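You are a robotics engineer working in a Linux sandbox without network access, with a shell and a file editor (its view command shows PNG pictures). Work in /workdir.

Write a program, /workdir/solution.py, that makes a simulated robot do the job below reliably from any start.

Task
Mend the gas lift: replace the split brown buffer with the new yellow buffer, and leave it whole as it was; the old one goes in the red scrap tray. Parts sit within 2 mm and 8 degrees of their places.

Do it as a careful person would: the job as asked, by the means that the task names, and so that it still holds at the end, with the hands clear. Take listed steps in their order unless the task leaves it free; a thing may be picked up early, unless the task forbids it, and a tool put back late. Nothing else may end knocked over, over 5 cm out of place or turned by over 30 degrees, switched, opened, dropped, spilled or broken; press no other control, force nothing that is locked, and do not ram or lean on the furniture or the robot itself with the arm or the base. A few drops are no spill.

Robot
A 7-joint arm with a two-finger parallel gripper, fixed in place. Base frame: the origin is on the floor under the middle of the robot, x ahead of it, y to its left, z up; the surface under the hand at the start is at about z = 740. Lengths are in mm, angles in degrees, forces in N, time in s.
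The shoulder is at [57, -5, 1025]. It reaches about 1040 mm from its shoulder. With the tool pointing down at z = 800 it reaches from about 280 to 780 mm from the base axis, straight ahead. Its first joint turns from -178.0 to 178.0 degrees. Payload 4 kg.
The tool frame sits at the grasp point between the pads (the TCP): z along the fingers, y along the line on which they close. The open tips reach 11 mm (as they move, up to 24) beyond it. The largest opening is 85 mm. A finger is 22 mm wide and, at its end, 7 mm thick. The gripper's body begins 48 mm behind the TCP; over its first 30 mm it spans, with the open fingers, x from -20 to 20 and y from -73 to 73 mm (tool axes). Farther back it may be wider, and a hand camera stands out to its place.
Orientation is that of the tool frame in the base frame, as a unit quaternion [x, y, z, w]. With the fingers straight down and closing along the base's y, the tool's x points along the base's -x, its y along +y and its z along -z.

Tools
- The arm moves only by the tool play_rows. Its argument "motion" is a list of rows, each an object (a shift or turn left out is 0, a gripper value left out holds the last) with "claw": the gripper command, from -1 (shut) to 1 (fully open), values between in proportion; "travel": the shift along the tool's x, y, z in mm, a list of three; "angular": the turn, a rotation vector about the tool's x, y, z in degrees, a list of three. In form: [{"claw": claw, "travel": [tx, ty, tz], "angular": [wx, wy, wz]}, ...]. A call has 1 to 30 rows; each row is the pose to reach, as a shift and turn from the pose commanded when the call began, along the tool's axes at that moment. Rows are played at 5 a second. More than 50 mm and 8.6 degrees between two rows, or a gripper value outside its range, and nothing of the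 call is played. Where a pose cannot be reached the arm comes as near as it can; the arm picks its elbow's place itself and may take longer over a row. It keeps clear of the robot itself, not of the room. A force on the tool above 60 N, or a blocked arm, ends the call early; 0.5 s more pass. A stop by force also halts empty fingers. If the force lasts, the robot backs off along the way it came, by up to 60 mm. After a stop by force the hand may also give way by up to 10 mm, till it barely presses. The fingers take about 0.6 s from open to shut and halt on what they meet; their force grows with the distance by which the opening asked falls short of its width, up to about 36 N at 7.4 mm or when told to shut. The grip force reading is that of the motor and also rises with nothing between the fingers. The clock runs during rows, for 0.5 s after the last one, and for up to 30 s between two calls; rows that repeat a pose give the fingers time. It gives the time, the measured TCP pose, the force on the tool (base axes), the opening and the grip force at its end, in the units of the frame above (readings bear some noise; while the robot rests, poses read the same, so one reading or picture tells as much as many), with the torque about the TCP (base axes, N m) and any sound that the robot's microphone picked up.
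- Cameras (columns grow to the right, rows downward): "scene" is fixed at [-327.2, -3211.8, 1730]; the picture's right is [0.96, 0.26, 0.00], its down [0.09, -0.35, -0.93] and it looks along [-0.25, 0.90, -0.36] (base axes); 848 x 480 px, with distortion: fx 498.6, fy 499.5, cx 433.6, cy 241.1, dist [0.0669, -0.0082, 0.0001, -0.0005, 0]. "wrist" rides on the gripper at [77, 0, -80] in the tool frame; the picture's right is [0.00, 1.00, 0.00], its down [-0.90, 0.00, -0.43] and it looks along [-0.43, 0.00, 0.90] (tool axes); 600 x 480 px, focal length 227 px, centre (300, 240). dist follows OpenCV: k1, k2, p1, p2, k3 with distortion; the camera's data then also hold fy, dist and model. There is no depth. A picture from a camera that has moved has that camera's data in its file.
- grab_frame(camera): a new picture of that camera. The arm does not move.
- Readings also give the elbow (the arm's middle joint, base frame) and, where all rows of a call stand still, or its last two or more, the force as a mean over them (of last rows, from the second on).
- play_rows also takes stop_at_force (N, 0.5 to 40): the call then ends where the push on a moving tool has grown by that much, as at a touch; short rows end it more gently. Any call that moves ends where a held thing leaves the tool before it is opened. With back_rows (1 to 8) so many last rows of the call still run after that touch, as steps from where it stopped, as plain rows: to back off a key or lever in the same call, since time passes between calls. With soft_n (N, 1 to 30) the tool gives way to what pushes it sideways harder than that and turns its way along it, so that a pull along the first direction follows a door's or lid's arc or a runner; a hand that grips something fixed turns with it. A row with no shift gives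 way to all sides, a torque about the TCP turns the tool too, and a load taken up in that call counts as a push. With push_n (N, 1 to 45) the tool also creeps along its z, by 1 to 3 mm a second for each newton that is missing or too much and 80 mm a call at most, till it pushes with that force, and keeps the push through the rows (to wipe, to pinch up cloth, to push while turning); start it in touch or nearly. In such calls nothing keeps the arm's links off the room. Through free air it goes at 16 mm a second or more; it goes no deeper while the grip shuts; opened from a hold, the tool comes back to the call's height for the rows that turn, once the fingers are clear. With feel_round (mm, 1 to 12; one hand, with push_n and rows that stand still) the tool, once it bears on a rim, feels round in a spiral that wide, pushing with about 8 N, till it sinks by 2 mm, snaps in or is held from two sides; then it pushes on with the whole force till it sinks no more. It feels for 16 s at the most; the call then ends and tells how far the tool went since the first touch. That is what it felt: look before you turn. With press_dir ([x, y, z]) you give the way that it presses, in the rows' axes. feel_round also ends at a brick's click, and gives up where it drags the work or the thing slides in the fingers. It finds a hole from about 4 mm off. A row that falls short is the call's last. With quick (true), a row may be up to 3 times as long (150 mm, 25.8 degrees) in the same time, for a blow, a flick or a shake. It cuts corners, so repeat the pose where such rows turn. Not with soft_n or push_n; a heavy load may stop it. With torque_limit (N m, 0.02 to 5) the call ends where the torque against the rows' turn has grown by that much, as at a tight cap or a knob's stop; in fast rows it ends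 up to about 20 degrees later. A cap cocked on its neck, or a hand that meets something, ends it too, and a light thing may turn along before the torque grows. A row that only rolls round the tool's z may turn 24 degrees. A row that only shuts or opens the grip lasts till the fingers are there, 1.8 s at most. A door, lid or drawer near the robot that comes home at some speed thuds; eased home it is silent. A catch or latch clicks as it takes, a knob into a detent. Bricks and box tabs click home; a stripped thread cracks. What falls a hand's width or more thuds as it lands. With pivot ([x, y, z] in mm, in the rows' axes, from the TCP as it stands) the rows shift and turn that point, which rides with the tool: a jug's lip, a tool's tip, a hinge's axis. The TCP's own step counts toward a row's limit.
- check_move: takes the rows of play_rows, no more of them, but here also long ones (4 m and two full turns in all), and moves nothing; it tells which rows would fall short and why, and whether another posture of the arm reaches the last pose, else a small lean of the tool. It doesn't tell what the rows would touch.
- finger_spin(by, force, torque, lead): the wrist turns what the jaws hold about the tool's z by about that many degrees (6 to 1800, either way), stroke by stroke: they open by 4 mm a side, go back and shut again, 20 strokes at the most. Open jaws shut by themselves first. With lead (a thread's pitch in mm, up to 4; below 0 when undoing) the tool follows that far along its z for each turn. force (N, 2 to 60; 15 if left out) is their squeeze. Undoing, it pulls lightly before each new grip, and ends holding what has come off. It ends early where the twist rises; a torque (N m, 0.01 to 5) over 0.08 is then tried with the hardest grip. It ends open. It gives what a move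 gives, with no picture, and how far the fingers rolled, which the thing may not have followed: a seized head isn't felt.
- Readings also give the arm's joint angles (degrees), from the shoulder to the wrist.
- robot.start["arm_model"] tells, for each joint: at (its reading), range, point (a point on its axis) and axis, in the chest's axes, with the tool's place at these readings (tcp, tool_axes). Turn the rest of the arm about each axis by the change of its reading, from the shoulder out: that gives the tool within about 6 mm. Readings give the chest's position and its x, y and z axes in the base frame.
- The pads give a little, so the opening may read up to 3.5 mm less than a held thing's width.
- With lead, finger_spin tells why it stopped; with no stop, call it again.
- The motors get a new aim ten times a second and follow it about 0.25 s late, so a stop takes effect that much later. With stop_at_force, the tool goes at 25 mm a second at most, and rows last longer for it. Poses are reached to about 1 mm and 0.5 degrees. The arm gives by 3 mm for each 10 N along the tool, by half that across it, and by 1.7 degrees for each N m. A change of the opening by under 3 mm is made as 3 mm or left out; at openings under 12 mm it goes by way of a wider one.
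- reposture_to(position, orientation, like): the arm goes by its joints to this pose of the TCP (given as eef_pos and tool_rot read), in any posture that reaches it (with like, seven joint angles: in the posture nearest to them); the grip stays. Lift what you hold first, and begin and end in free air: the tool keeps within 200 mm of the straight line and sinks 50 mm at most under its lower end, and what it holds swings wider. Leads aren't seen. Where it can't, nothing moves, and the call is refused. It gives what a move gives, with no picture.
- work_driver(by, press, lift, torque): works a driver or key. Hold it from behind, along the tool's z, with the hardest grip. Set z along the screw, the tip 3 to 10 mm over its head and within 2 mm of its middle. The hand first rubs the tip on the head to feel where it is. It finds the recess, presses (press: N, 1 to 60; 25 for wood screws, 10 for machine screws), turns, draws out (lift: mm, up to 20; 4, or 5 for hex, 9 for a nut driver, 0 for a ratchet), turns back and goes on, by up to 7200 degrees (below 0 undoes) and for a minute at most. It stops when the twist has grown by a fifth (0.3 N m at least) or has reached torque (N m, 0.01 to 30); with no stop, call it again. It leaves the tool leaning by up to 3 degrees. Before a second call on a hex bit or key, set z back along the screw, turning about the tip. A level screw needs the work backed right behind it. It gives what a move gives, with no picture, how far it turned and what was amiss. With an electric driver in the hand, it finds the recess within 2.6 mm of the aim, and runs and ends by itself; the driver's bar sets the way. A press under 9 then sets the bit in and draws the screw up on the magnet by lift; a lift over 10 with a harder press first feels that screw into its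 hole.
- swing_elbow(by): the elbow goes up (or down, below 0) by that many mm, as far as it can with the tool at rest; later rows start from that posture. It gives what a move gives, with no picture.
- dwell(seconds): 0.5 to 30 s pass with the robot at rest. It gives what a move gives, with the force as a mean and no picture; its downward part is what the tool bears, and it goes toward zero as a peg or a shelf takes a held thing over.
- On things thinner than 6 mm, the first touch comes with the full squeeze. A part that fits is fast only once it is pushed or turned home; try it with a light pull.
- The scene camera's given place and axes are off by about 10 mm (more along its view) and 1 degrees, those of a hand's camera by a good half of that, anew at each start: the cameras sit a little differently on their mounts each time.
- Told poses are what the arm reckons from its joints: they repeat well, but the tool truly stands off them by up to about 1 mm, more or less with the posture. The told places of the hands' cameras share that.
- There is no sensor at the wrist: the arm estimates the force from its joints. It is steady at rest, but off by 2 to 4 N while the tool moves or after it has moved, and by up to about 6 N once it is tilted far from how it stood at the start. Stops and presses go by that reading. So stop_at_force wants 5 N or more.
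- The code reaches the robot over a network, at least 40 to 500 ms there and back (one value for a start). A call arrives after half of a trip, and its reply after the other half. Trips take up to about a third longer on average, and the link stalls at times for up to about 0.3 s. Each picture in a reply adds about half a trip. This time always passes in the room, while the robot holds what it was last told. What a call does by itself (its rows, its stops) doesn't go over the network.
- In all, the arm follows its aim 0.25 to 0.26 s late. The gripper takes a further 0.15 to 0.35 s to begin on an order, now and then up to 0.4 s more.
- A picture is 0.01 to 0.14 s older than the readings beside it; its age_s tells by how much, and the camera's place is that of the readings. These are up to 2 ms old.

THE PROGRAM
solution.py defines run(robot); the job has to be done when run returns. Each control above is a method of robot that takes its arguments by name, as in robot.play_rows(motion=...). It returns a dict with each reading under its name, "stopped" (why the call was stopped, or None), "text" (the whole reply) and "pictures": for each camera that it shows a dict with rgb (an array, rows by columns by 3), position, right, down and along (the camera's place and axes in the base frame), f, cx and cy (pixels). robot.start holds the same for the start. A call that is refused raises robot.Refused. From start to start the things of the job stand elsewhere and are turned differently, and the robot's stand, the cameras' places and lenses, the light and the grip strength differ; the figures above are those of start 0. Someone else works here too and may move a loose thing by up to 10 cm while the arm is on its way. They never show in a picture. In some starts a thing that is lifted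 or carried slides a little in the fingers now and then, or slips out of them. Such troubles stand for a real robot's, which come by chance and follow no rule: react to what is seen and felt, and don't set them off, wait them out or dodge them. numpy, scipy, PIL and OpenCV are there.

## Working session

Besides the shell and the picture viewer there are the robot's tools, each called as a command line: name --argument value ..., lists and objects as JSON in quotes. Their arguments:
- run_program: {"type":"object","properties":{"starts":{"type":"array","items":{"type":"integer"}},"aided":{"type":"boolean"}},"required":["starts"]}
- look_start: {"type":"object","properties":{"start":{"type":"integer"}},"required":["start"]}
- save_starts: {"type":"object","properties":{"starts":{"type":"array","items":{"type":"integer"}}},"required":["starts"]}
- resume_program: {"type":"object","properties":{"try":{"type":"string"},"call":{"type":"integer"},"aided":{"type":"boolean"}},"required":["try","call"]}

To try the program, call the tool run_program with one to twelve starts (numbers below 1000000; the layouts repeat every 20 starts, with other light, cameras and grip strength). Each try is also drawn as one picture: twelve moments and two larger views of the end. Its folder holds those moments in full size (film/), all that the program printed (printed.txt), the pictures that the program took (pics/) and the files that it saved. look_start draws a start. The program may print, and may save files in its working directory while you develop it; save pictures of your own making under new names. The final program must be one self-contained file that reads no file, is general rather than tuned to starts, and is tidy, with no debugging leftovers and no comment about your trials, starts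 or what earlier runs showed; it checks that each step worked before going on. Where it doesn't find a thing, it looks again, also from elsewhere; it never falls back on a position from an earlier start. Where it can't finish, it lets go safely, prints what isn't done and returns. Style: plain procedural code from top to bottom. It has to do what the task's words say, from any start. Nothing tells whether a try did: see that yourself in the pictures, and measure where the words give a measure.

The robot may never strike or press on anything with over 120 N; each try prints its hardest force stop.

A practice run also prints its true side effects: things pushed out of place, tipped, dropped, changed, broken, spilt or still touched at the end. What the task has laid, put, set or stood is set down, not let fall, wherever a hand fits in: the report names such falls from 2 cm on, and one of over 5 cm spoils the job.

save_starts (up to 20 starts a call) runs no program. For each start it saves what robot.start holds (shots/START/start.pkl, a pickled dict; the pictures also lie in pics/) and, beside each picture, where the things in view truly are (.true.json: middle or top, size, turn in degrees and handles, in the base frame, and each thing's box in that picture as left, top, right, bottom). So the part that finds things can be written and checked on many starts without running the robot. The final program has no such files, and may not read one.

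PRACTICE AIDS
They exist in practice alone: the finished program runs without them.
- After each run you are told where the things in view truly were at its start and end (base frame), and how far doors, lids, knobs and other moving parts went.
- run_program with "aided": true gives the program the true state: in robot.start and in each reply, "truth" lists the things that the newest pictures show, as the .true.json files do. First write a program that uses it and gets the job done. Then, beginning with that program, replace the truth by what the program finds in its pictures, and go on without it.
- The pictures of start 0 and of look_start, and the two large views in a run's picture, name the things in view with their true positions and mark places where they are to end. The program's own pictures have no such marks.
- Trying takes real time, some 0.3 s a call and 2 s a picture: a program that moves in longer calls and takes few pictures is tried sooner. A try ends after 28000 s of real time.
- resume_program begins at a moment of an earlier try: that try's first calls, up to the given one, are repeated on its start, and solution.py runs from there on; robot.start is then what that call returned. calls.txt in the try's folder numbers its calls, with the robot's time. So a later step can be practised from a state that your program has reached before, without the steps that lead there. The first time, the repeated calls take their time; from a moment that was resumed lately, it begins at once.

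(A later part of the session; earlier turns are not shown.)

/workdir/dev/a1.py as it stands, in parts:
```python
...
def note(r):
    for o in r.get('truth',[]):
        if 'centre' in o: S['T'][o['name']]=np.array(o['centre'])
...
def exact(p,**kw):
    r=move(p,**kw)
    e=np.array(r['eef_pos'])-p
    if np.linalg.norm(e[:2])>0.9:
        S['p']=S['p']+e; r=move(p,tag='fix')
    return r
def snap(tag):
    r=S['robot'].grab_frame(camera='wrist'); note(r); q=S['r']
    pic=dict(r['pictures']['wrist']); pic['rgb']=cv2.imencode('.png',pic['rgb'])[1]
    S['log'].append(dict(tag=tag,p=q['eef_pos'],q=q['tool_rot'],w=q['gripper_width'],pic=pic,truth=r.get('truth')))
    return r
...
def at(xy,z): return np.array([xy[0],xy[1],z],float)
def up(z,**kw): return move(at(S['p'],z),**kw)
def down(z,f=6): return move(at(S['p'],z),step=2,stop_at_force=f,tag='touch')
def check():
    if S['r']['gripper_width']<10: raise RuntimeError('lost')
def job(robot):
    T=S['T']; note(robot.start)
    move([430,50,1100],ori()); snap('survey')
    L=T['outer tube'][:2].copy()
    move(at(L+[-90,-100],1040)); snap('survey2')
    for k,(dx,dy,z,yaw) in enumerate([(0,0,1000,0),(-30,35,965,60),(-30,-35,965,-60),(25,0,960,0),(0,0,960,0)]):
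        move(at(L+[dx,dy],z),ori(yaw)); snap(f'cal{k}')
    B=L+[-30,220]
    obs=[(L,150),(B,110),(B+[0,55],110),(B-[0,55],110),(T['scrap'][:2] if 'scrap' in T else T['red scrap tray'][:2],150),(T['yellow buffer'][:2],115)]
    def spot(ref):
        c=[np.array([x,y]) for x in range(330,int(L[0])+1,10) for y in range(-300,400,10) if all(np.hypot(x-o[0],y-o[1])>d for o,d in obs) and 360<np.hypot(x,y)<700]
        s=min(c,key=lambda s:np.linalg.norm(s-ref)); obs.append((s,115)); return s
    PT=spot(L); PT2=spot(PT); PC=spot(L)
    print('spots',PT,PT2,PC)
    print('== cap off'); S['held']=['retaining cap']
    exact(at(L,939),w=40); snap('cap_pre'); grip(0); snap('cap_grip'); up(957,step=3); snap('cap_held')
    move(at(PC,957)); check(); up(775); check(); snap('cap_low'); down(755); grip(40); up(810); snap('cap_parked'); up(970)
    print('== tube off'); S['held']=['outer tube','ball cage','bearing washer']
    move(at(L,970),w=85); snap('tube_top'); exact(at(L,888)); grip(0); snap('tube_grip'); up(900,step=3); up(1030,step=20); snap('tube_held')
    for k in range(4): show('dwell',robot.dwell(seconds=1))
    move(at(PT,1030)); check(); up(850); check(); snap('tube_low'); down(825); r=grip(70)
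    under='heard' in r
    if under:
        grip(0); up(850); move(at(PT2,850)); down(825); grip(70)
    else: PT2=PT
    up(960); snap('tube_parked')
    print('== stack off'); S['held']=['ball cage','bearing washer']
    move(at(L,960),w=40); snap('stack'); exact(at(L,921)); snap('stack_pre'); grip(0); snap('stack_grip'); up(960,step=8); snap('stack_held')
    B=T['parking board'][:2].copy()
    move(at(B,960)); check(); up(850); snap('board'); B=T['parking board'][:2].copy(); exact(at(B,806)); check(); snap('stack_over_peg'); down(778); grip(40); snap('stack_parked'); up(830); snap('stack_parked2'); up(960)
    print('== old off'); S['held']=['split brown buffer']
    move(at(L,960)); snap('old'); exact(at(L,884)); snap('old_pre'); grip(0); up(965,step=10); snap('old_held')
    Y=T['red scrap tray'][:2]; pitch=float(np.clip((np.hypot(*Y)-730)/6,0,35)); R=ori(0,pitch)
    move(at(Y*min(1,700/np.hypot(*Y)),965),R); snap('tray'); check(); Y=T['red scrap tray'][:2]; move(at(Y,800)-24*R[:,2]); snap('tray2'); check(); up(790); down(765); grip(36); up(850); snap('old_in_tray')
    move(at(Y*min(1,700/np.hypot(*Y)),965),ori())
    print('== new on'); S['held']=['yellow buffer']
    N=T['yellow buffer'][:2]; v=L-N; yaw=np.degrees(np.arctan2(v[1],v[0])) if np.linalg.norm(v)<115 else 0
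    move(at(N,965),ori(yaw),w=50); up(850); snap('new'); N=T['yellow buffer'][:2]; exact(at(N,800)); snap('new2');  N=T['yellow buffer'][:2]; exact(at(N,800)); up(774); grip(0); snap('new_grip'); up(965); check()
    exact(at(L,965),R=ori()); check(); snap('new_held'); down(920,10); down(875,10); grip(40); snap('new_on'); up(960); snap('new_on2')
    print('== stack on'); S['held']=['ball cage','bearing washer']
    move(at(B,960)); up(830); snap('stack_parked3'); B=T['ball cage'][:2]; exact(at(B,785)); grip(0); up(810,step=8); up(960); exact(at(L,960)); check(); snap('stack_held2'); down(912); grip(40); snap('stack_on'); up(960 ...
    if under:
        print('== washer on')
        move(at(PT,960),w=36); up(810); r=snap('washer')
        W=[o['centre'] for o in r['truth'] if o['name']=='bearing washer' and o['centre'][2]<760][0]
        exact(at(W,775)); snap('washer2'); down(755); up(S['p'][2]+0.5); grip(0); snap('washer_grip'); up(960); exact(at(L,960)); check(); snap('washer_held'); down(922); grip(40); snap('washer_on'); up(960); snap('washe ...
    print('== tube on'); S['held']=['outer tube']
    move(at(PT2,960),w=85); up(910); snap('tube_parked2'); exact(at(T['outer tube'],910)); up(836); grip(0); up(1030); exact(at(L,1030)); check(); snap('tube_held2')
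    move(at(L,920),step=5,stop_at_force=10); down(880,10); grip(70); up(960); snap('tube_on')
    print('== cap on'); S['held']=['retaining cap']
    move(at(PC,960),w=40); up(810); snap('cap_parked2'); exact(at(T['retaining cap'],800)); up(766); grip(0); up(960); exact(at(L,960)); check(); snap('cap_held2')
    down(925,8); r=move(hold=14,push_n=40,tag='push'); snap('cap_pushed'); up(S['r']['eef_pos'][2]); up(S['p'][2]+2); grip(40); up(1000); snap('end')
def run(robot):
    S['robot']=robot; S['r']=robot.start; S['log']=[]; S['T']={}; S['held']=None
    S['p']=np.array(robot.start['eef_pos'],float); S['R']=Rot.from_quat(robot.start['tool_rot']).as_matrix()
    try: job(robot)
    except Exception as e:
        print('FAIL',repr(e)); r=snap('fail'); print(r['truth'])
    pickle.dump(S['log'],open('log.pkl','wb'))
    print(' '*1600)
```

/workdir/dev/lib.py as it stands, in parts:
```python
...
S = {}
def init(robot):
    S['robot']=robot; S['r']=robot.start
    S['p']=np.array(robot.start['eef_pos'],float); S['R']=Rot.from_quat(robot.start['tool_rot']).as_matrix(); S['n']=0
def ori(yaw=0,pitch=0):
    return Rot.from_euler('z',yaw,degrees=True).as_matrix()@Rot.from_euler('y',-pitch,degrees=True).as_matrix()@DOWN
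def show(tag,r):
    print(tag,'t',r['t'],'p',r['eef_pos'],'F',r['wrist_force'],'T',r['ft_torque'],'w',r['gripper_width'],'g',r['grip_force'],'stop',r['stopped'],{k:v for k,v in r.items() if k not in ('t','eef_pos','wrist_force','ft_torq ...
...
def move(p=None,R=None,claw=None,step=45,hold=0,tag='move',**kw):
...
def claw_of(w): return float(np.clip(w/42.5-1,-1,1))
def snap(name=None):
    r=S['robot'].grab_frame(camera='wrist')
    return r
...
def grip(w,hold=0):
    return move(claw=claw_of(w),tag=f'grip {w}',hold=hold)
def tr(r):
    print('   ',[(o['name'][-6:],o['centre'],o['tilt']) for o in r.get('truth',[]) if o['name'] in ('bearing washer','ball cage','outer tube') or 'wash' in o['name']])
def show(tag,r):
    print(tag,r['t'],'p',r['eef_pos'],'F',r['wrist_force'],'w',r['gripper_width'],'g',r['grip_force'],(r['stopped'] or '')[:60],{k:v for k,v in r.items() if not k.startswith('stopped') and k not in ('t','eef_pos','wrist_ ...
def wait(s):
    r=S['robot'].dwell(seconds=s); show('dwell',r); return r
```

```bash
cd /workdir; d=$(ls -d runs/* | tail -1); ls $d; sed 's/, /,/g' $d/printed.txt | cut -c1-220 | grep -v '^move.* g 0\.' | sed 's/: the force on the tool changed by as much as was asked; the commanded pose//'
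```

```text
calls.txt
film
film.png
log.pkl
pics
printed.txt
solution.py
spots [410 190] [350 290] [470 -30]
== cap off
grip0 19.5 [556.1,149.8,939.3] F [-0.7,-0.7,0.2] w 18.8 g 34.0   [('ng cap',[-0.1,0.2,-19.3],0)]
move 21.7 [556.6,150.2,957.0] F [-0.5,-0.1,-0.9] w 18.8 g 33.7  {'heard': 'pop'} [('ng cap',[-0.6,-0.2,-19.0],0)]
move 23.8 [470.1,-30.6,957.4] F [0.2,0.2,0.3] w 18.8 g 34.0   [('ng cap',[-0.1,0.6,-19.4],0)]
move 25.4 [469.9,-30.0,774.9] F [-0.8,0.1,0.6] w 18.8 g 34.2   [('ng cap',[0.1,0.0,-18.9],0)]
touch 27.8 [470.2,-29.3,766.4] F [-0.4,-2.0,1.2] w 18.8 g 34.3 stopped in row 7: the force on the tool changed by as much as was asked; the commanded pos  [('ng cap',[-0.2,0.3,-19.4],0)]
grip40 29.2 [470.3,-29.4,766.4] F [-0.3,-2.1,0.8] w 40.0 g 0.0   [('ng cap',[-0.3,0.4,-19.4],0)]
== tube off
grip0 37.4 [556.3,149.6,887.6] F [1.0,-1.1,0.7] w 48.9 g 33.9   [('r tube',[-0.3,0.4,-35.6],0)]
move 39.1 [556.3,149.5,899.9] F [-0.7,-0.7,-5.2] w 48.9 g 33.2   [('r tube',[-0.3,0.5,-35.9],0)]
move 41.2 [555.9,150.0,1030.4] F [0.2,-1.3,-2.9] w 48.9 g 33.5   [('r tube',[0.1,0.0,-39.4],0)]
dwell 43.1 [556.0,149.7,1029.5] F [0.2,-1.3,-2.7] w 48.9 g 32.9  {'heard': 'thud'} [('washer',[0.0,0.3,16.5],0),('r tube',[0.0,0.3,-39.5],0)]
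dwell 44.8 [556.0,149.7,1029.5] F [0.2,-1.2,-2.7] w 48.9 g 33.1   [('washer',[0.0,0.3,16.5],0),('r tube',[0.0,0.3,-39.5],0)]
dwell 46.5 [556.0,149.7,1029.5] F [0.3,-1.3,-2.7] w 48.9 g 32.7   [('washer',[0.0,0.3,16.5],0),('r tube',[0.0,0.3,-39.5],0)]
dwell 48.1 [556.0,149.7,1029.5] F [0.3,-1.3,-2.6] w 48.9 g 33.0   [('washer',[0.0,0.3,16.5],0),('r tube',[0.0,0.3,-39.5],0)]
move 49.8 [410.2,189.6,1029.9] F [-0.1,-0.8,-2.6] w 48.9 g 32.8   [('washer',[-0.2,0.4,16.1],0),('r tube',[-0.2,0.4,-39.9],0)]
move 51.2 [409.2,190.3,849.7] F [0.4,-0.5,-1.9] w 48.4 g 32.0   [('washer',[-0.2,-0.3,15.3],0),('r tube',[-0.2,0.7,-40.7],0)]
touch 53.7 [410.1,190.1,840.3] F [0.1,-0.7,-1.8] w 48.4 g 31.3 stopped in row 8: the force on the tool changed by as much as was asked; the commanded pos  [('washer',[-0.1,-0.1,15.7],0),('r tube',[-0.1,-0.1,-40.3],0)]
grip70 55.0 [410.1,190.1,840.4] F [0.0,-0.7,0.8] w 70.0 g 0.0  {'heard': 'thud'} [('washer',[-2.1,-1.1,-99.4],0),('r tube',[-0.1,0.9,-40.4],0)]
grip0 56.8 [410.1,190.2,840.3] F [0.1,-1.6,0.4] w 48.4 g 33.5   [('washer',[-2.1,-1.2,-99.3],0),('r tube',[-0.1,-0.2,-40.3],0)]
move 57.8 [410.4,189.9,850.3] F [0.4,-1.7,-2.6] w 48.4 g 33.8   [('washer',[-2.4,-0.9,-109.3],0),('r tube',[-0.4,0.1,-40.3],0)]
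move 59.0 [349.9,290.7,850.6] F [0.0,-0.6,-2.0] w 48.4 g 33.8   [('washer',[58.1,-101.7,-109.6],0),('r tube',[0.1,0.3,-40.6],0)]
touch 61.2 [350.3,289.9,840.6] F [-0.4,-2.5,-0.8] w 48.4 g 34.2 stopped in row 7: the force on the tool changed by as much as was asked; the commanded pos  [('washer',[57.7,-100.9,-99.6],0),('r tube',[-0.3,0.1,-40.6],0)]
grip70 62.5 [350.4,290.0,840.8] F [-0.7,-2.2,2.0] w 70.0 g 0.0   [('washer',[57.6,-101.0,-99.8],0),('r tube',[-0.4,0.0,-40.8],0)]
== stack off
grip0 70.4 [556.3,149.8,920.7] F [1.9,-0.7,1.7] w 23.9 g 34.1   [('washer',[-0.3,0.2,-19.7],0),('l cage',[-0.3,0.2,-15.7],0),('washer',[-148.3,39.2,-179.7],0)]
move 72.4 [555.8,150.6,960.0] F [-0.5,-1.2,-0.5] w 23.9 g 33.6   [('washer',[0.2,0.4,-19.0],0),('l cage',[-0.8,0.4,-16.0],0),('washer',[-147.8,38.4,-219.0],0)]
move 75.1 [527.1,369.2,959.9] F [-1.0,-1.6,0.8] w 23.9 g 33.6   [('washer',[-0.1,0.8,-18.9],0),('l cage',[-0.1,0.8,-15.9],0),('washer',[-119.1,-180.2,-218.9],0)]
move 77.1 [526.7,370.0,849.8] F [0.0,-1.6,0.6] w 23.9 g 34.0   [('washer',[-0.7,0.0,-18.8],0),('l cage',[-0.7,0.0,-15.8],0),('washer',[-118.7,-181.0,-108.8],0)]
move 78.4 [525.8,370.0,805.9] F [-0.5,-0.8,-0.3] w 23.9 g 33.9   [('washer',[0.2,0.0,-18.9],0),('l cage',[0.2,0.0,-15.9],0),('washer',[-117.8,-181.0,-64.9],0)]
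touch 81.8 [526.8,369.7,786.7] F [-0.4,-0.3,2.4] w 23.9 g 34.0 stopped in row 12: the force on the tool changed by as much as was asked; the commanded po  [('washer',[-0.8,0.3,-19.7],0),('l cage',[-0.8,0.3,-15.7],0)]
grip40 83.0 [526.8,369.8,786.7] F [-0.3,-0.2,2.2] w 40.0 g 0.0   [('washer',[-0.8,0.2,-19.7],0),('l cage',[-0.8,0.2,-16.7],0)]
== old off
grip0 91.6 [555.8,149.6,882.7] F [-0.6,-1.4,0.5] w 23.9 g 33.6   [('buffer',[0.2,0.4,-21.7],0)]
move 94.1 [555.8,150.1,964.1] F [-0.9,-0.3,-1.1] w 23.9 g 33.9   [('buffer',[0.2,-0.1,-22.1],0)]
move 96.4 [603.4,-99.7,963.5] F [0.1,-1.6,1.0] w 23.9 g 33.4   [('buffer',[0.6,0.7,-21.5],0)]
move 98.1 [604.4,-98.9,822.7] F [-0.3,-0.5,0.5] w 23.9 g 33.6   [('buffer',[0.6,-0.1,-21.7],0)]
move 99.4 [603.6,-99.5,788.6] F [-0.1,-0.7,0.8] w 23.9 g 33.7   [('buffer',[0.4,0.5,-21.6],0)]
touch 102.0 [604.1,-99.6,776.7] F [-0.1,-1.3,1.4] w 23.9 g 33.5 stopped in row 10: the force on the tool changed by as much as was asked; the commanded po  [('buffer',[-0.1,0.6,-21.7],0)]
grip36 103.3 [604.1,-99.7,776.7] F [-0.1,-1.3,1.2] w 36.0 g 0.0   [('buffer',[0.9,0.7,-21.7],0)]
== new on
grip0 114.8 [405.5,73.1,774.6] F [-0.5,-0.8,1.8] w 23.7 g 33.5   [('buffer',[-0.5,-0.1,-23.6],0)]
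move 116.7 [405.6,72.5,966.1] F [0.2,-2.0,-0.5] w 23.7 g 33.8   [('buffer',[-0.6,0.5,-24.1],0)]
move 118.9 [555.4,149.8,966.1] F [0.3,-1.7,-1.1] w 23.7 g 34.0   [('buffer',[-0.4,0.2,-23.1],0)]
touch 124.5 [556.4,149.8,920.5] F [0.3,-0.3,1.5] w 23.7 g 34.3   [('buffer',[-1.4,0.2,-23.5],0)]
touch 129.7 [556.3,149.8,884.7] F [1.7,-0.9,1.7] w 23.7 g 33.7 stopped in row 23: the force on the tool changed by as much as was asked; the commanded po  [('buffer',[-1.3,0.2,-23.7],0)]
grip40 131.0 [556.3,149.8,884.7] F [1.5,-1.1,1.4] w 40.7 g 0.0   [('buffer',[-1.3,0.2,-23.7],0)]
== stack on
grip0 140.6 [526.6,370.0,784.9] F [0.3,-1.5,1.8] w 23.9 g 33.9   [('washer',[-0.6,0.0,-17.9],0),('l cage',[-0.6,0.0,-13.9],0),('washer',[-118.6,-181.0,-43.9],0)]
move 142.2 [526.4,369.8,810.1] F [0.7,-0.3,-0.9] w 23.9 g 34.5   [('washer',[-0.4,0.2,-18.1],0),('l cage',[-0.4,0.2,-14.1],0),('washer',[-118.4,-180.8,-69.1],0)]
move 144.4 [526.7,369.8,958.9] F [-1.1,-1.9,1.1] w 23.9 g 34.0   [('washer',[0.3,0.2,-17.9],0),('l cage',[0.3,0.2,-13.9],0),('washer',[-118.7,-180.8,-217.9],0)]
move 146.1 [556.2,149.4,958.6] F [0.3,-1.6,-0.6] w 23.2 g 34.1   [('washer',[-0.2,0.6,-17.6],1),('l cage',[-0.2,-0.4,-13.6],1),('washer',[-148.2,39.6,-217.6],0)]
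touch 151.7 [556.5,149.6,918.4] F [0.7,-0.6,1.6] w 23.2 g 33.6 stopped in row 23: the force on the tool changed by as much as was asked; the commanded po  [('washer',[-0.5,0.4,-17.4],0),('l cage',[-0.5,0.4,-13.4],0),('wa
grip40 153.7 [556.4,149.8,919.4] F [0.6,-1.7,1.1] w 40.5 g 0.2   [('washer',[-0.4,0.2,-18.4],0),('l cage',[-0.4,0.2,-15.4],0),('washer',[-148.4,39.2,-178.4],0)]
== washer on
touch 162.1 [408.1,189.3,762.8] F [1.3,-2.4,3.3] w 36.4 g 0.0 stopped in row 8: the force on the tool changed by as much as was asked; the commanded pos  [('washer',[-0.1,-0.3,-21.8],0)]
grip0 164.4 [408.4,189.3,764.1] F [-0.8,-0.9,4.9] w 23.7 g 33.7   [('washer',[-0.4,0.7,-23.1],0)]
move 166.4 [407.9,189.2,960.8] F [1.2,-0.5,-0.8] w 23.7 g 33.9   [('washer',[0.1,-0.2,-22.8],0)]
move 167.9 [557.0,149.7,960.0] F [-0.4,-1.4,0.3] w 23.7 g 33.9   [('washer',[0.0,0.3,-23.0],0)]
fix 168.7 [555.0,150.6,960.3] F [0.3,-1.1,0.7] w 23.7 g 33.5   [('washer',[0.0,0.4,-23.3],0)]
touch 170.2 [555.2,149.9,952.5] F [0.5,-0.5,1.6] w 0.0 g 24.2 stopped in row 4: the held thing left the tool; the commanded pose is now the measured one {'heard': 'thud'} [('washer',[0.8,0.1,-51.5],0),('l cage',[0.8,0.1,
grip40 171.5 [555.2,149.7,952.5] F [0.4,-0.4,1.7] w 40.0 g 0.1   [('washer',[0.8,0.3,-51.5],0),('l cage',[0.8,0.3,-48.5],0),('washer',[8.8,50.3,-201.5],170)]
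== tube on
grip0 180.2 [349.5,289.6,836.3] F [0.6,-1.0,2.3] w 48.4 g 33.7   [('r tube',[0.5,0.4,-36.3],0)]
move 182.0 [349.8,290.4,1030.3] F [0.4,-1.3,-2.3] w 48.4 g 33.1   [('r tube',[0.2,0.6,-36.3],0)]
move 184.0 [556.3,149.8,1029.7] F [0.1,-0.9,-2.0] w 48.4 g 32.8   [('r tube',[0.7,0.2,-35.7],0)]
move 189.4 [556.4,150.1,919.9] F [0.6,-0.7,-1.5] w 48.4 g 33.0   [('r tube',[0.6,-0.1,-35.9],1)]
touch 194.3 [555.8,149.5,885.5] F [0.5,-0.4,-0.6] w 48.4 g 33.3 stopped in row 20: the force on the tool changed by as much as was asked; the commanded po  [('r tube',[1.2,0.5,-35.5],0)]
grip70 195.8 [555.9,149.5,885.6] F [0.5,-0.4,1.7] w 70.0 g 0.0   [('r tube',[1.1,0.5,-36.6],0)]
== cap on
grip0 203.8 [470.3,-28.7,765.8] F [-0.8,-0.6,1.6] w 18.8 g 33.6   [('ng cap',[-0.3,-0.3,-18.8],0)]
move 205.5 [469.6,-28.9,960.6] F [0.4,-0.4,-0.2] w 18.8 g 33.7   [('ng cap',[-0.6,-0.1,-18.6],0)]
move 207.2 [556.1,150.1,959.3] F [1.0,-1.7,0.7] w 18.8 g 34.0   [('ng cap',[-0.1,-0.1,-19.3],0)]
touch 210.9 [556.6,149.9,939.0] F [0.6,-1.8,1.0] w 18.8 g 33.8 stopped in row 14: the force on the tool changed by as much as was asked; the commanded po  [('ng cap',[-0.6,0.1,-18.0],0)]
push 214.6 [556.9,149.8,933.5] F [-5.4,-5.6,38.8] w 18.8 g 33.7  {'heard': 'snap'} [('ng cap',[-0.9,0.2,-13.5],0)]
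move 215.8 [556.9,149.8,933.5] F [-5.3,-5.6,38.6] w 18.8 g 33.4   [('ng cap',[-0.9,0.2,-13.5],0)]
move 216.6 [556.9,149.8,933.5] F [-4.8,-5.1,35.5] w 18.8 g 33.8   [('ng cap',[-0.9,0.2,-13.5],0)]
grip40 218.3 [557.2,149.9,932.6] F [-0.4,-0.4,1.1] w 40.5 g 0.1   [('ng cap',[-1.2,0.1,-12.6],0)]
                                                                                                                                                                                                                            
```

```bash
cd /workdir; cat > dev/e5.py <<'EOF'
def run(robot):
    init(robot)
    x,y=556,150
    S['p']=np.array([x,y,905.]); S['R']=ori()
    wait(6)
    print('twist and wiggle')
    move(R=ori(30)); move(R=ori(-30)); move(R=ori(0))
    rows=[dict(travel=[0,3*(-1)**k,0]) for k in range(8)]+[dict(travel=[0,0,0])]
    show('wig',robot.play_rows(motion=rows))
    move([x,y,1040],step=30); tr(snap())
    move([x,y,930],step=20); move([x,y,885],step=3,stop_at_force=8)
    print('reseated, not let go')
    move([x,y,905],step=3); wait(6); move([x,y,1040],step=30); tr(snap())
    move([x,y,930],step=20); move([x,y,885],step=3,stop_at_force=8)
    print('reseated, let go')
    grip(60); grip(0)
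    move([x,y,905],step=3); wait(6); move([x,y,1040],step=30); tr(snap())
    move([x-130,y,1040]); tr(snap())
EOF
cat dev/lib.py dev/e5.py > solution.py
```

```text
(no output)
```

resume_program --try "005_start7" --call 14 --aided true

```text
start 7: the program ran to its end; ended at 77 s after 23 calls; force stops 0; side effects: gl tube is still touched; picture: runs/008_start7/film.png
truly, at the start (base frame, mm): yellow buffer middle [405.0, 73.0, 751.0], turned -37.0 degrees; outer tube middle [556.0, 150.0, 852.0], turned -90.0 degrees; retaining cap middle [556.0, 150.0, 920.0], turned -90.0 degrees; scrap top [604.0, -99.0, 744.0], turned -160.0 degrees; red scrap tray middle [604.0, -99.0, 757.0], turned -160.0 degrees; parking board middle [526.0, 370.0, 759.0], turned -90.0 degrees
truly, at the end (base frame, mm): yellow buffer middle [405.0, 73.0, 751.0], turned -37.0 degrees; bearing washer middle [425.0, 150.0, 1053.0], turned -90.0 degrees; outer tube middle [426.0, 150.0, 998.0], turned -90.0 degrees; retaining cap middle [436.0, 250.0, 747.0], turned -90.0 degrees; scrap top [604.0, -99.0, 744.0], turned -160.0 degrees; parking board middle [526.0, 370.0, 759.0], turned -90.0 degrees; red scrap tray middle [604.0, -99.0, 757.0], turned -160.0 degrees
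dwell 30.9 p [556.0, 149.7, 904.6] F [0.2, -0.1, -3.0] w 48.9 g 33.5  
twist and wiggle
move 32.3 p [556.1, 149.6, 905.3] F [-1.4, -0.6, -3.1] w 48.9 g 32.7  
move 34.6 p [556.4, 149.6, 905.2] F [0.5, -1.4, -2.8] w 48.9 g 33.4  
move 36.1 p [556.5, 149.9, 905.6] F [-0.2, -1.4, -3.3] w 48.9 g 33.0  
wig 38.5 p [556.3, 149.3, 905.5] F [0.0, -1.8, -3.4] w 48.9 g 33.3  
move 40.2 p [555.9, 149.7, 1040.8] F [0.2, -0.6, -2.1] w 48.9 g 33.2  
    [('washer', [555.0, 150.0, 1053.0], 0), ('r tube', [555.0, 150.0, 997.0], 0)]
move 42.5 p [556.0, 149.9, 929.3] F [0.0, -1.2, -2.8] w 48.9 g 33.0  
move 46.1 p [556.3, 150.2, 894.7] F [0.1, -0.6, -1.7] w 48.9 g 33.9 stopped in row 14: the force on the tool changed by as much  
reseated, not let go
move 47.6 p [556.2, 149.5, 905.3] F [1.5, -0.8, -2.9] w 48.9 g 33.0  
dwell 54.2 p [556.1, 149.6, 904.9] F [1.6, -0.7, -2.9] w 48.9 g 33.6  
move 55.9 p [555.7, 149.7, 1040.6] F [0.4, 0.0, -3.1] w 48.9 g 33.5  
    [('washer', [555.0, 150.0, 1053.0], 0), ('r tube', [555.0, 150.0, 997.0], 0)]
move 58.2 p [555.5, 149.2, 929.6] F [0.1, -1.2, -2.1] w 48.9 g 32.3  
move 61.8 p [556.2, 149.6, 894.6] F [0.2, -2.1, -0.9] w 48.9 g 32.9 stopped in row 14: the force on the tool changed by as much  
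reseated, let go
grip 60 63.0 p [556.3, 149.6, 894.8] F [0.2, -2.1, 1.3] w 60.3 g 0.0  
grip 0 64.8 p [556.2, 149.5, 894.5] F [0.5, -2.1, 1.3] w 48.9 g 33.9  
move 66.3 p [556.2, 149.9, 905.1] F [2.4, -1.5, -4.0] w 48.9 g 33.3  
dwell 73.0 p [556.2, 149.9, 905.3] F [2.5, -1.6, -3.2] w 48.9 g 33.6  
move 74.7 p [555.2, 150.3, 1040.9] F [-0.1, -1.5, -1.3] w 48.9 g 33.7  
    [('washer', [555.0, 151.0, 1053.0], 1), ('r tube', [555.0, 151.0, 997.0], 0)]
move 77.0 p [426.0, 150.2, 1040.6] F [0.7, -0.4, -3.1] w 48.9 g 33.6  
    [('washer', [425.0, 150.0, 1053.0], 1), ('r tube', [426.0, 150.0, 998.0], 0)]
```

```bash
cd /workdir; d=$(ls -d runs/* | tail -1); head -12 $d/printed.txt
```

```text
dwell 30.9 p [556.0, 149.7, 904.6] F [0.2, -0.1, -3.0] w 48.9 g 33.5  
twist and wiggle
move 32.3 p [556.1, 149.6, 905.3] F [-1.4, -0.6, -3.1] w 48.9 g 32.7  
move 34.6 p [556.4, 149.6, 905.2] F [0.5, -1.4, -2.8] w 48.9 g 33.4  
move 36.1 p [556.5, 149.9, 905.6] F [-0.2, -1.4, -3.3] w 48.9 g 33.0  
wig 38.5 p [556.3, 149.3, 905.5] F [0.0, -1.8, -3.4] w 48.9 g 33.3  
move 40.2 p [555.9, 149.7, 1040.8] F [0.2, -0.6, -2.1] w 48.9 g 33.2  
    [('washer', [555.0, 150.0, 1053.0], 0), ('r tube', [555.0, 150.0, 997.0], 0)]
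move 42.5 p [556.0, 149.9, 929.3] F [0.0, -1.2, -2.8] w 48.9 g 33.0  
move 46.1 p [556.3, 150.2, 894.7] F [0.1, -0.6, -1.7] w 48.9 g 33.9 stopped in row 14: the force on the tool changed by as much  
reseated, not let go
move 47.6 p [556.2, 149.5, 905.3] F [1.5, -0.8, -2.9] w 48.9 g 33.0  
```

```bash
cd /workdir; awk '$2>155 && $2<166' runs/007_start7/calls.txt; awk '$2>46 && $2<51' runs/007_start7/calls.txt
cat > dev/e6.py <<'EOF'
def show(tag,r):
    h=[(np.round(np.array(o['centre'])-r['eef_pos'],1).tolist(),o['tilt'],o['yaw']) for o in r.get('truth',[]) if o['name']=='bearing washer' and o['centre'][0]<500]
    if tag!='q': print(tag,r['t'],r['eef_pos'][2],'Fz',r['wrist_force'][2],'w',r['gripper_width'],'g',r['grip_force'],(r['stopped'] or '')[:40],h)
def run(robot):
    init(robot); S['R']=ori()
    for back,w in ((0.5,0),(0.5,21),(1.5,21),(0,22.5),(0.5,0)):
        print('---',back,w)
        move([S['p'][0],S['p'][1],790],claw=claw_of(36),tag='q')
        W=[o['centre'] for o in snap()['truth'] if o['name']=='bearing washer' and o['centre'][2]<760][0]
        x,y=W[:2]
        move([x,y,772],tag='q'); move([x,y,755],step=1,stop_at_force=6,tag='touch')
        move(S['p']+[0,0,back],tag='q'); grip(w)
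        move([x,y,775],step=3)
        for k in range(3):
            move([x-60,y,775],tag='q'); move([x,y,775],tag='q'); move([x,y,860],tag='q'); move([x,y,775],tag='q'); wait(5)
        move([x,y,755],step=1,stop_at_force=6,tag='q'); move(claw=claw_of(36),tag='q')
EOF
cat dev/lib.py dev/e6.py > solution.py
```

```text
120 155.1 s grab_frame
121 156.7 s play_rows
122 158.3 s play_rows
123 158.5 s grab_frame
124 159.5 s play_rows
125 159.7 s grab_frame
126 162.1 s play_rows
127 163.0 s play_rows
128 164.4 s play_rows
129 164.6 s grab_frame
39 46.5 s dwell
40 48.1 s dwell
41 49.8 s play_rows
```

resume_program --try "007_start7" --call 122 --aided true

```text
start 7: the program ran to its end; ended at 381 s after 120 calls; force stops 0; side effects: none; picture: runs/009_start7/film.png
truly, at the start (base frame, mm): yellow buffer middle [405.0, 73.0, 751.0], turned -37.0 degrees; outer tube middle [556.0, 150.0, 852.0], turned -90.0 degrees; retaining cap middle [556.0, 150.0, 920.0], turned -90.0 degrees; scrap top [604.0, -99.0, 744.0], turned -160.0 degrees; red scrap tray middle [604.0, -99.0, 757.0], turned -160.0 degrees; parking board middle [526.0, 370.0, 759.0], turned -90.0 degrees
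truly, at the end (base frame, mm): yellow buffer middle [555.0, 150.0, 861.0], turned -38.0 degrees; bearing washer middle [599.0, 308.0, 752.0], turned 43.0 degrees; outer tube middle [351.0, 290.0, 800.0], turned -80.0 degrees; retaining cap middle [470.0, -29.0, 747.0], turned -90.0 degrees; red scrap tray middle [604.0, -99.0, 757.0], turned -160.0 degrees; parking board middle [526.0, 370.0, 759.0], turned -90.0 degrees
--- 0.5 0
touch 163.6 762.9 Fz 0.3 w 36.4 g 0.1 stopped in row 13: the force on the tool [([-0.5, 0.4, -21.9], 0, -82.0)]
grip 0 165.9 764.4 Fz 2.1 w 23.7 g 34.0  [([0.5, 0.7, -23.4], 0, -81.0)]
move 167.4 775.2 Fz -1.8 w 23.7 g 33.9  [([-0.1, -0.2, -23.2], 0, -81.0)]
dwell 177.5 785.8 Fz -0.4 w 0.0 g 23.9  []
dwell 187.6 775.5 Fz 0.6 w 0.0 g 24.3  []
dwell 197.6 775.4 Fz 0.0 w 0.0 g 24.5  []
--- 0.5 21
touch 207.8 762.8 Fz 1.5 w 36.0 g 0.0 stopped in row 13: the force on the tool [([-0.7, 0.1, -21.8], 180, 75.0)]
grip 21 209.9 763.9 Fz 2.8 w 23.2 g 19.6  [([-0.6, 0.7, -22.9], 180, 75.0)]
move 211.4 774.8 Fz 0.2 w 23.2 g 19.3  [([-1.0, -0.3, -22.8], 180, 75.0)]
dwell 221.7 775.2 Fz -0.7 w 23.2 g 20.1  [([-1.1, -0.1, -22.2], 180, 75.0)]
dwell 231.8 775.6 Fz -0.2 w 23.2 g 20.4  [([-1.2, -0.1, -22.6], 180, 75.0)]
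dwell 242.0 775.1 Fz -0.1 w 23.2 g 19.1  [([-1.0, 0.4, -22.1], 180, 75.0)]
--- 1.5 21
touch 252.3 762.8 Fz 1.6 w 36.4 g 0.1 stopped in row 13: the force on the tool [([0.7, 0.4, -21.8], 180, 75.0)]
grip 21 254.7 764.2 Fz 0.4 w 23.2 g 19.6  [([0.4, 0.0, -22.2], 180, 75.0)]
move 256.1 775.0 Fz -0.5 w 23.2 g 19.3  [([0.1, 0.1, -23.0], 180, 75.0)]
dwell 266.4 774.5 Fz 1.9 w 21.6 g 0.1  [([27.4, -127.1, -33.5], 180, 96.0)]
dwell 276.5 774.8 Fz 2.2 w 21.6 g 0.2  [([26.7, -127.1, -33.8], 180, 96.0)]
dwell 286.6 774.8 Fz 1.4 w 21.6 g 0.0  [([27.0, -127.5, -33.8], 180, 96.0)]
--- 0 22.5
touch 297.3 762.9 Fz 0.9 w 36.4 g 0.0 stopped in row 13: the force on the tool [([0.1, 0.1, -21.9], 180, 96.0)]
grip 22.5 300.2 763.7 Fz 1.8 w 23.7 g 2.4 stopped in row 1: the held thing left th [([0.9, 0.6, -22.7], 180, 97.0)]
move 301.9 774.7 Fz 0.3 w 30.4 g 2.1 stopped in row 4: the held thing left th []
dwell 311.8 775.6 Fz 1.6 w 22.8 g 0.0  []
dwell 321.9 775.4 Fz 0.0 w 22.8 g 0.0  []
dwell 332.2 775.2 Fz 1.1 w 22.8 g 0.0  []
--- 0.5 0
touch 342.4 762.8 Fz 0.3 w 35.6 g 0.1 stopped in row 14: the force on the tool [([-0.2, 0.8, -21.8], 180, 98.0)]
grip 0 344.5 764.2 Fz 3.0 w 23.7 g 33.3  [([-0.5, 0.2, -23.2], 180, 98.0)]
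move 346.0 775.3 Fz 0.1 w 23.7 g 33.3  [([-1.2, 0.4, -23.3], 180, 98.0)]
dwell 355.9 775.0 Fz 2.4 w 23.7 g 34.1  [([-0.9, 0.3, -23.0], 180, 98.0)]
dwell 366.1 786.5 Fz 0.4 w 0.0 g 27.5  []
dwell 376.0 775.1 Fz 1.1 w 0.0 g 27.1  []
```

```bash
cd /workdir; d=$(ls -d runs/* | tail -1); head -20 $d/printed.txt
```

```text
--- 0.5 0
touch 163.6 762.9 Fz 0.3 w 36.4 g 0.1 stopped in row 13: the force on the tool [([-0.5, 0.4, -21.9], 0, -82.0)]
grip 0 165.9 764.4 Fz 2.1 w 23.7 g 34.0  [([0.5, 0.7, -23.4], 0, -81.0)]
move 167.4 775.2 Fz -1.8 w 23.7 g 33.9  [([-0.1, -0.2, -23.2], 0, -81.0)]
dwell 177.5 785.8 Fz -0.4 w 0.0 g 23.9  []
dwell 187.6 775.5 Fz 0.6 w 0.0 g 24.3  []
dwell 197.6 775.4 Fz 0.0 w 0.0 g 24.5  []
--- 0.5 21
touch 207.8 762.8 Fz 1.5 w 36.0 g 0.0 stopped in row 13: the force on the tool [([-0.7, 0.1, -21.8], 180, 75.0)]
grip 21 209.9 763.9 Fz 2.8 w 23.2 g 19.6  [([-0.6, 0.7, -22.9], 180, 75.0)]
move 211.4 774.8 Fz 0.2 w 23.2 g 19.3  [([-1.0, -0.3, -22.8], 180, 75.0)]
dwell 221.7 775.2 Fz -0.7 w 23.2 g 20.1  [([-1.1, -0.1, -22.2], 180, 75.0)]
dwell 231.8 775.6 Fz -0.2 w 23.2 g 20.4  [([-1.2, -0.1, -22.6], 180, 75.0)]
dwell 242.0 775.1 Fz -0.1 w 23.2 g 19.1  [([-1.0, 0.4, -22.1], 180, 75.0)]
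--- 1.5 21
touch 252.3 762.8 Fz 1.6 w 36.4 g 0.1 stopped in row 13: the force on the tool [([0.7, 0.4, -21.8], 180, 75.0)]
grip 21 254.7 764.2 Fz 0.4 w 23.2 g 19.6  [([0.4, 0.0, -22.2], 180, 75.0)]
move 256.1 775.0 Fz -0.5 w 23.2 g 19.3  [([0.1, 0.1, -23.0], 180, 75.0)]
dwell 266.4 774.5 Fz 1.9 w 21.6 g 0.1  [([27.4, -127.1, -33.5], 180, 96.0)]
dwell 276.5 774.8 Fz 2.2 w 21.6 g 0.2  [([26.7, -127.1, -33.8], 180, 96.0)]
```

```bash
cd /workdir; cat > dev/e7.py <<'EOF'
def show(tag,r):
    h=[(o['name'][-6:],o['centre'],o['tilt']) for o in r.get('truth',[]) if o['name'] in('bearing washer','outer tube') and o['centre'][1]>200]
    if tag!='q': print(tag,r['t'],r['eef_pos'],'Fz',r['wrist_force'][2],'w',r['gripper_width'],r.get('heard'),(r['stopped'] or '')[:20],h)
def run(robot):
    init(robot); S['R']=ori(); S['p']=np.array([556,150,1030.])
    x,y=526+OFF[0],425+OFF[1]
    move([x,y,1030],tag='q'); move([x,y,890],tag='q'); snap(); move([x,y,845],step=2,stop_at_force=6,tag='touch'); grip(60); move(claw=-1,tag='q')
    move([x,y,900],step=5,tag='q'); move([x-100,y-80,900],tag='q'); move([x-100,y-80,830],step=4,stop_at_force=6,tag='q'); move(claw=.6,tag='q'); move([x-100,y-80,920],tag='q'); move([x,y,920],tag='q'); move([x,y,830],tag='q'); snap(); wait(.5)
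EOF
(echo 'OFF=(0,0)'; cat dev/lib.py dev/e7.py) > solution.py
```

```text
(no output)
```

resume_program --try "007_start7" --call 40 --aided true

```text
start 7: the program ran to its end; ended at 76 s after 15 calls; force stops 0; side effects: none; picture: runs/010_start7/film.png
truly, at the start (base frame, mm): yellow buffer middle [405.0, 73.0, 751.0], turned -37.0 degrees; outer tube middle [556.0, 150.0, 852.0], turned -90.0 degrees; retaining cap middle [556.0, 150.0, 920.0], turned -90.0 degrees; scrap top [604.0, -99.0, 744.0], turned -160.0 degrees; red scrap tray middle [604.0, -99.0, 757.0], turned -160.0 degrees; parking board middle [526.0, 370.0, 759.0], turned -90.0 degrees
truly, at the end (base frame, mm): yellow buffer middle [405.0, 73.0, 751.0], turned -37.0 degrees; bearing washer middle [526.0, 426.0, 767.0], turned -82.0 degrees; outer tube middle [425.0, 345.0, 800.0], turned -81.0 degrees; parking board middle [526.0, 370.0, 759.0], turned -90.0 degrees; leaflet middle [798.0, 403.0, 873.0], turned -76.0 degrees
touch 56.9 [526.1, 425.0, 854.5] Fz -0.9 w 48.4 None stopped in row 21: t [('washer', [526.0, 425.0, 870.0], 0), ('r tube', [526.0, 425.0, 814.0], 0)]
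grip 60 58.2 [526.1, 425.3, 854.8] Fz 1.2 w 60.1 thud  [('washer', [526.0, 426.0, 767.0], 0), ('r tube', [526.0, 426.0, 814.0], 0)]
dwell 76.0 [525.3, 425.1, 830.2] Fz 2.6 w 68.0 None  [('washer', [526.0, 426.0, 767.0], 0), ('r tube', [425.0, 345.0, 800.0], 0)]
```

```bash
cd /workdir; (echo 'OFF=(2,0)'; cat dev/lib.py dev/e7.py) > solution.py
```

```text
(no output)
```

resume_program --try "007_start7" --call 40 --aided true

```text
start 7: the program ran to its end; ended at 76 s after 15 calls; force stops 0; side effects: none; picture: runs/011_start7/film.png
truly, at the start (base frame, mm): yellow buffer middle [405.0, 73.0, 751.0], turned -37.0 degrees; outer tube middle [556.0, 150.0, 852.0], turned -90.0 degrees; retaining cap middle [556.0, 150.0, 920.0], turned -90.0 degrees; scrap top [604.0, -99.0, 744.0], turned -160.0 degrees; red scrap tray middle [604.0, -99.0, 757.0], turned -160.0 degrees; parking board middle [526.0, 370.0, 759.0], turned -90.0 degrees
truly, at the end (base frame, mm): yellow buffer middle [405.0, 73.0, 751.0], turned -37.0 degrees; bearing washer middle [527.0, 425.0, 767.0], turned -92.0 degrees; outer tube middle [428.0, 345.0, 800.0], turned -86.0 degrees; parking board middle [526.0, 370.0, 759.0], turned -90.0 degrees; leaflet middle [798.0, 403.0, 873.0], turned -76.0 degrees
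touch 57.1 [528.2, 425.0, 853.8] Fz -0.6 w 48.9 None stopped in row 21: t [('washer', [528.0, 425.0, 870.0], 0), ('r tube', [528.0, 425.0, 814.0], 0)]
grip 60 58.3 [528.3, 425.0, 854.0] Fz 1.6 w 60.3 None  [('washer', [527.0, 425.0, 767.0], 0), ('r tube', [528.0, 426.0, 814.0], 0)]
dwell 76.3 [527.6, 424.9, 829.8] Fz -0.1 w 68.5 None  [('washer', [527.0, 425.0, 767.0], 0), ('r tube', [428.0, 345.0, 800.0], 0)]
```

```bash
cd /workdir; (echo 'OFF=(0,-3.5)'; cat dev/lib.py dev/e7.py) > solution.py
```

```text
(no output)
```

resume_program --try "007_start7" --call 40 --aided true

```text
start 7: the program ran to its end; ended at 75 s after 15 calls; force stops 0; side effects: none; picture: runs/012_start7/film.png
truly, at the start (base frame, mm): yellow buffer middle [405.0, 73.0, 751.0], turned -37.0 degrees; outer tube middle [556.0, 150.0, 852.0], turned -90.0 degrees; retaining cap middle [556.0, 150.0, 920.0], turned -90.0 degrees; scrap top [604.0, -99.0, 744.0], turned -160.0 degrees; red scrap tray middle [604.0, -99.0, 757.0], turned -160.0 degrees; parking board middle [526.0, 370.0, 759.0], turned -90.0 degrees
truly, at the end (base frame, mm): yellow buffer middle [405.0, 73.0, 751.0], turned -37.0 degrees; bearing washer middle [533.0, 403.0, 755.0], turned 127.0 degrees; outer tube middle [426.0, 342.0, 800.0], turned -86.0 degrees; parking board middle [526.0, 370.0, 759.0], turned -90.0 degrees; leaflet middle [798.0, 403.0, 873.0], turned -76.0 degrees
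touch 56.9 [526.4, 421.3, 853.8] Fz -1.4 w 48.9 None stopped in row 21: t [('washer', [526.0, 421.0, 870.0], 0), ('r tube', [526.0, 421.0, 814.0], 0)]
grip 60 58.2 [526.4, 421.4, 854.0] Fz 0.8 w 60.3 thud  [('washer', [526.0, 414.0, 777.0], 110), ('r tube', [526.0, 421.0, 814.0], 0)]
dwell 74.8 [525.5, 421.6, 830.3] Fz 0.2 w 68.5 None  [('washer', [533.0, 403.0, 755.0], 180), ('r tube', [426.0, 342.0, 800.0], 0)]
```

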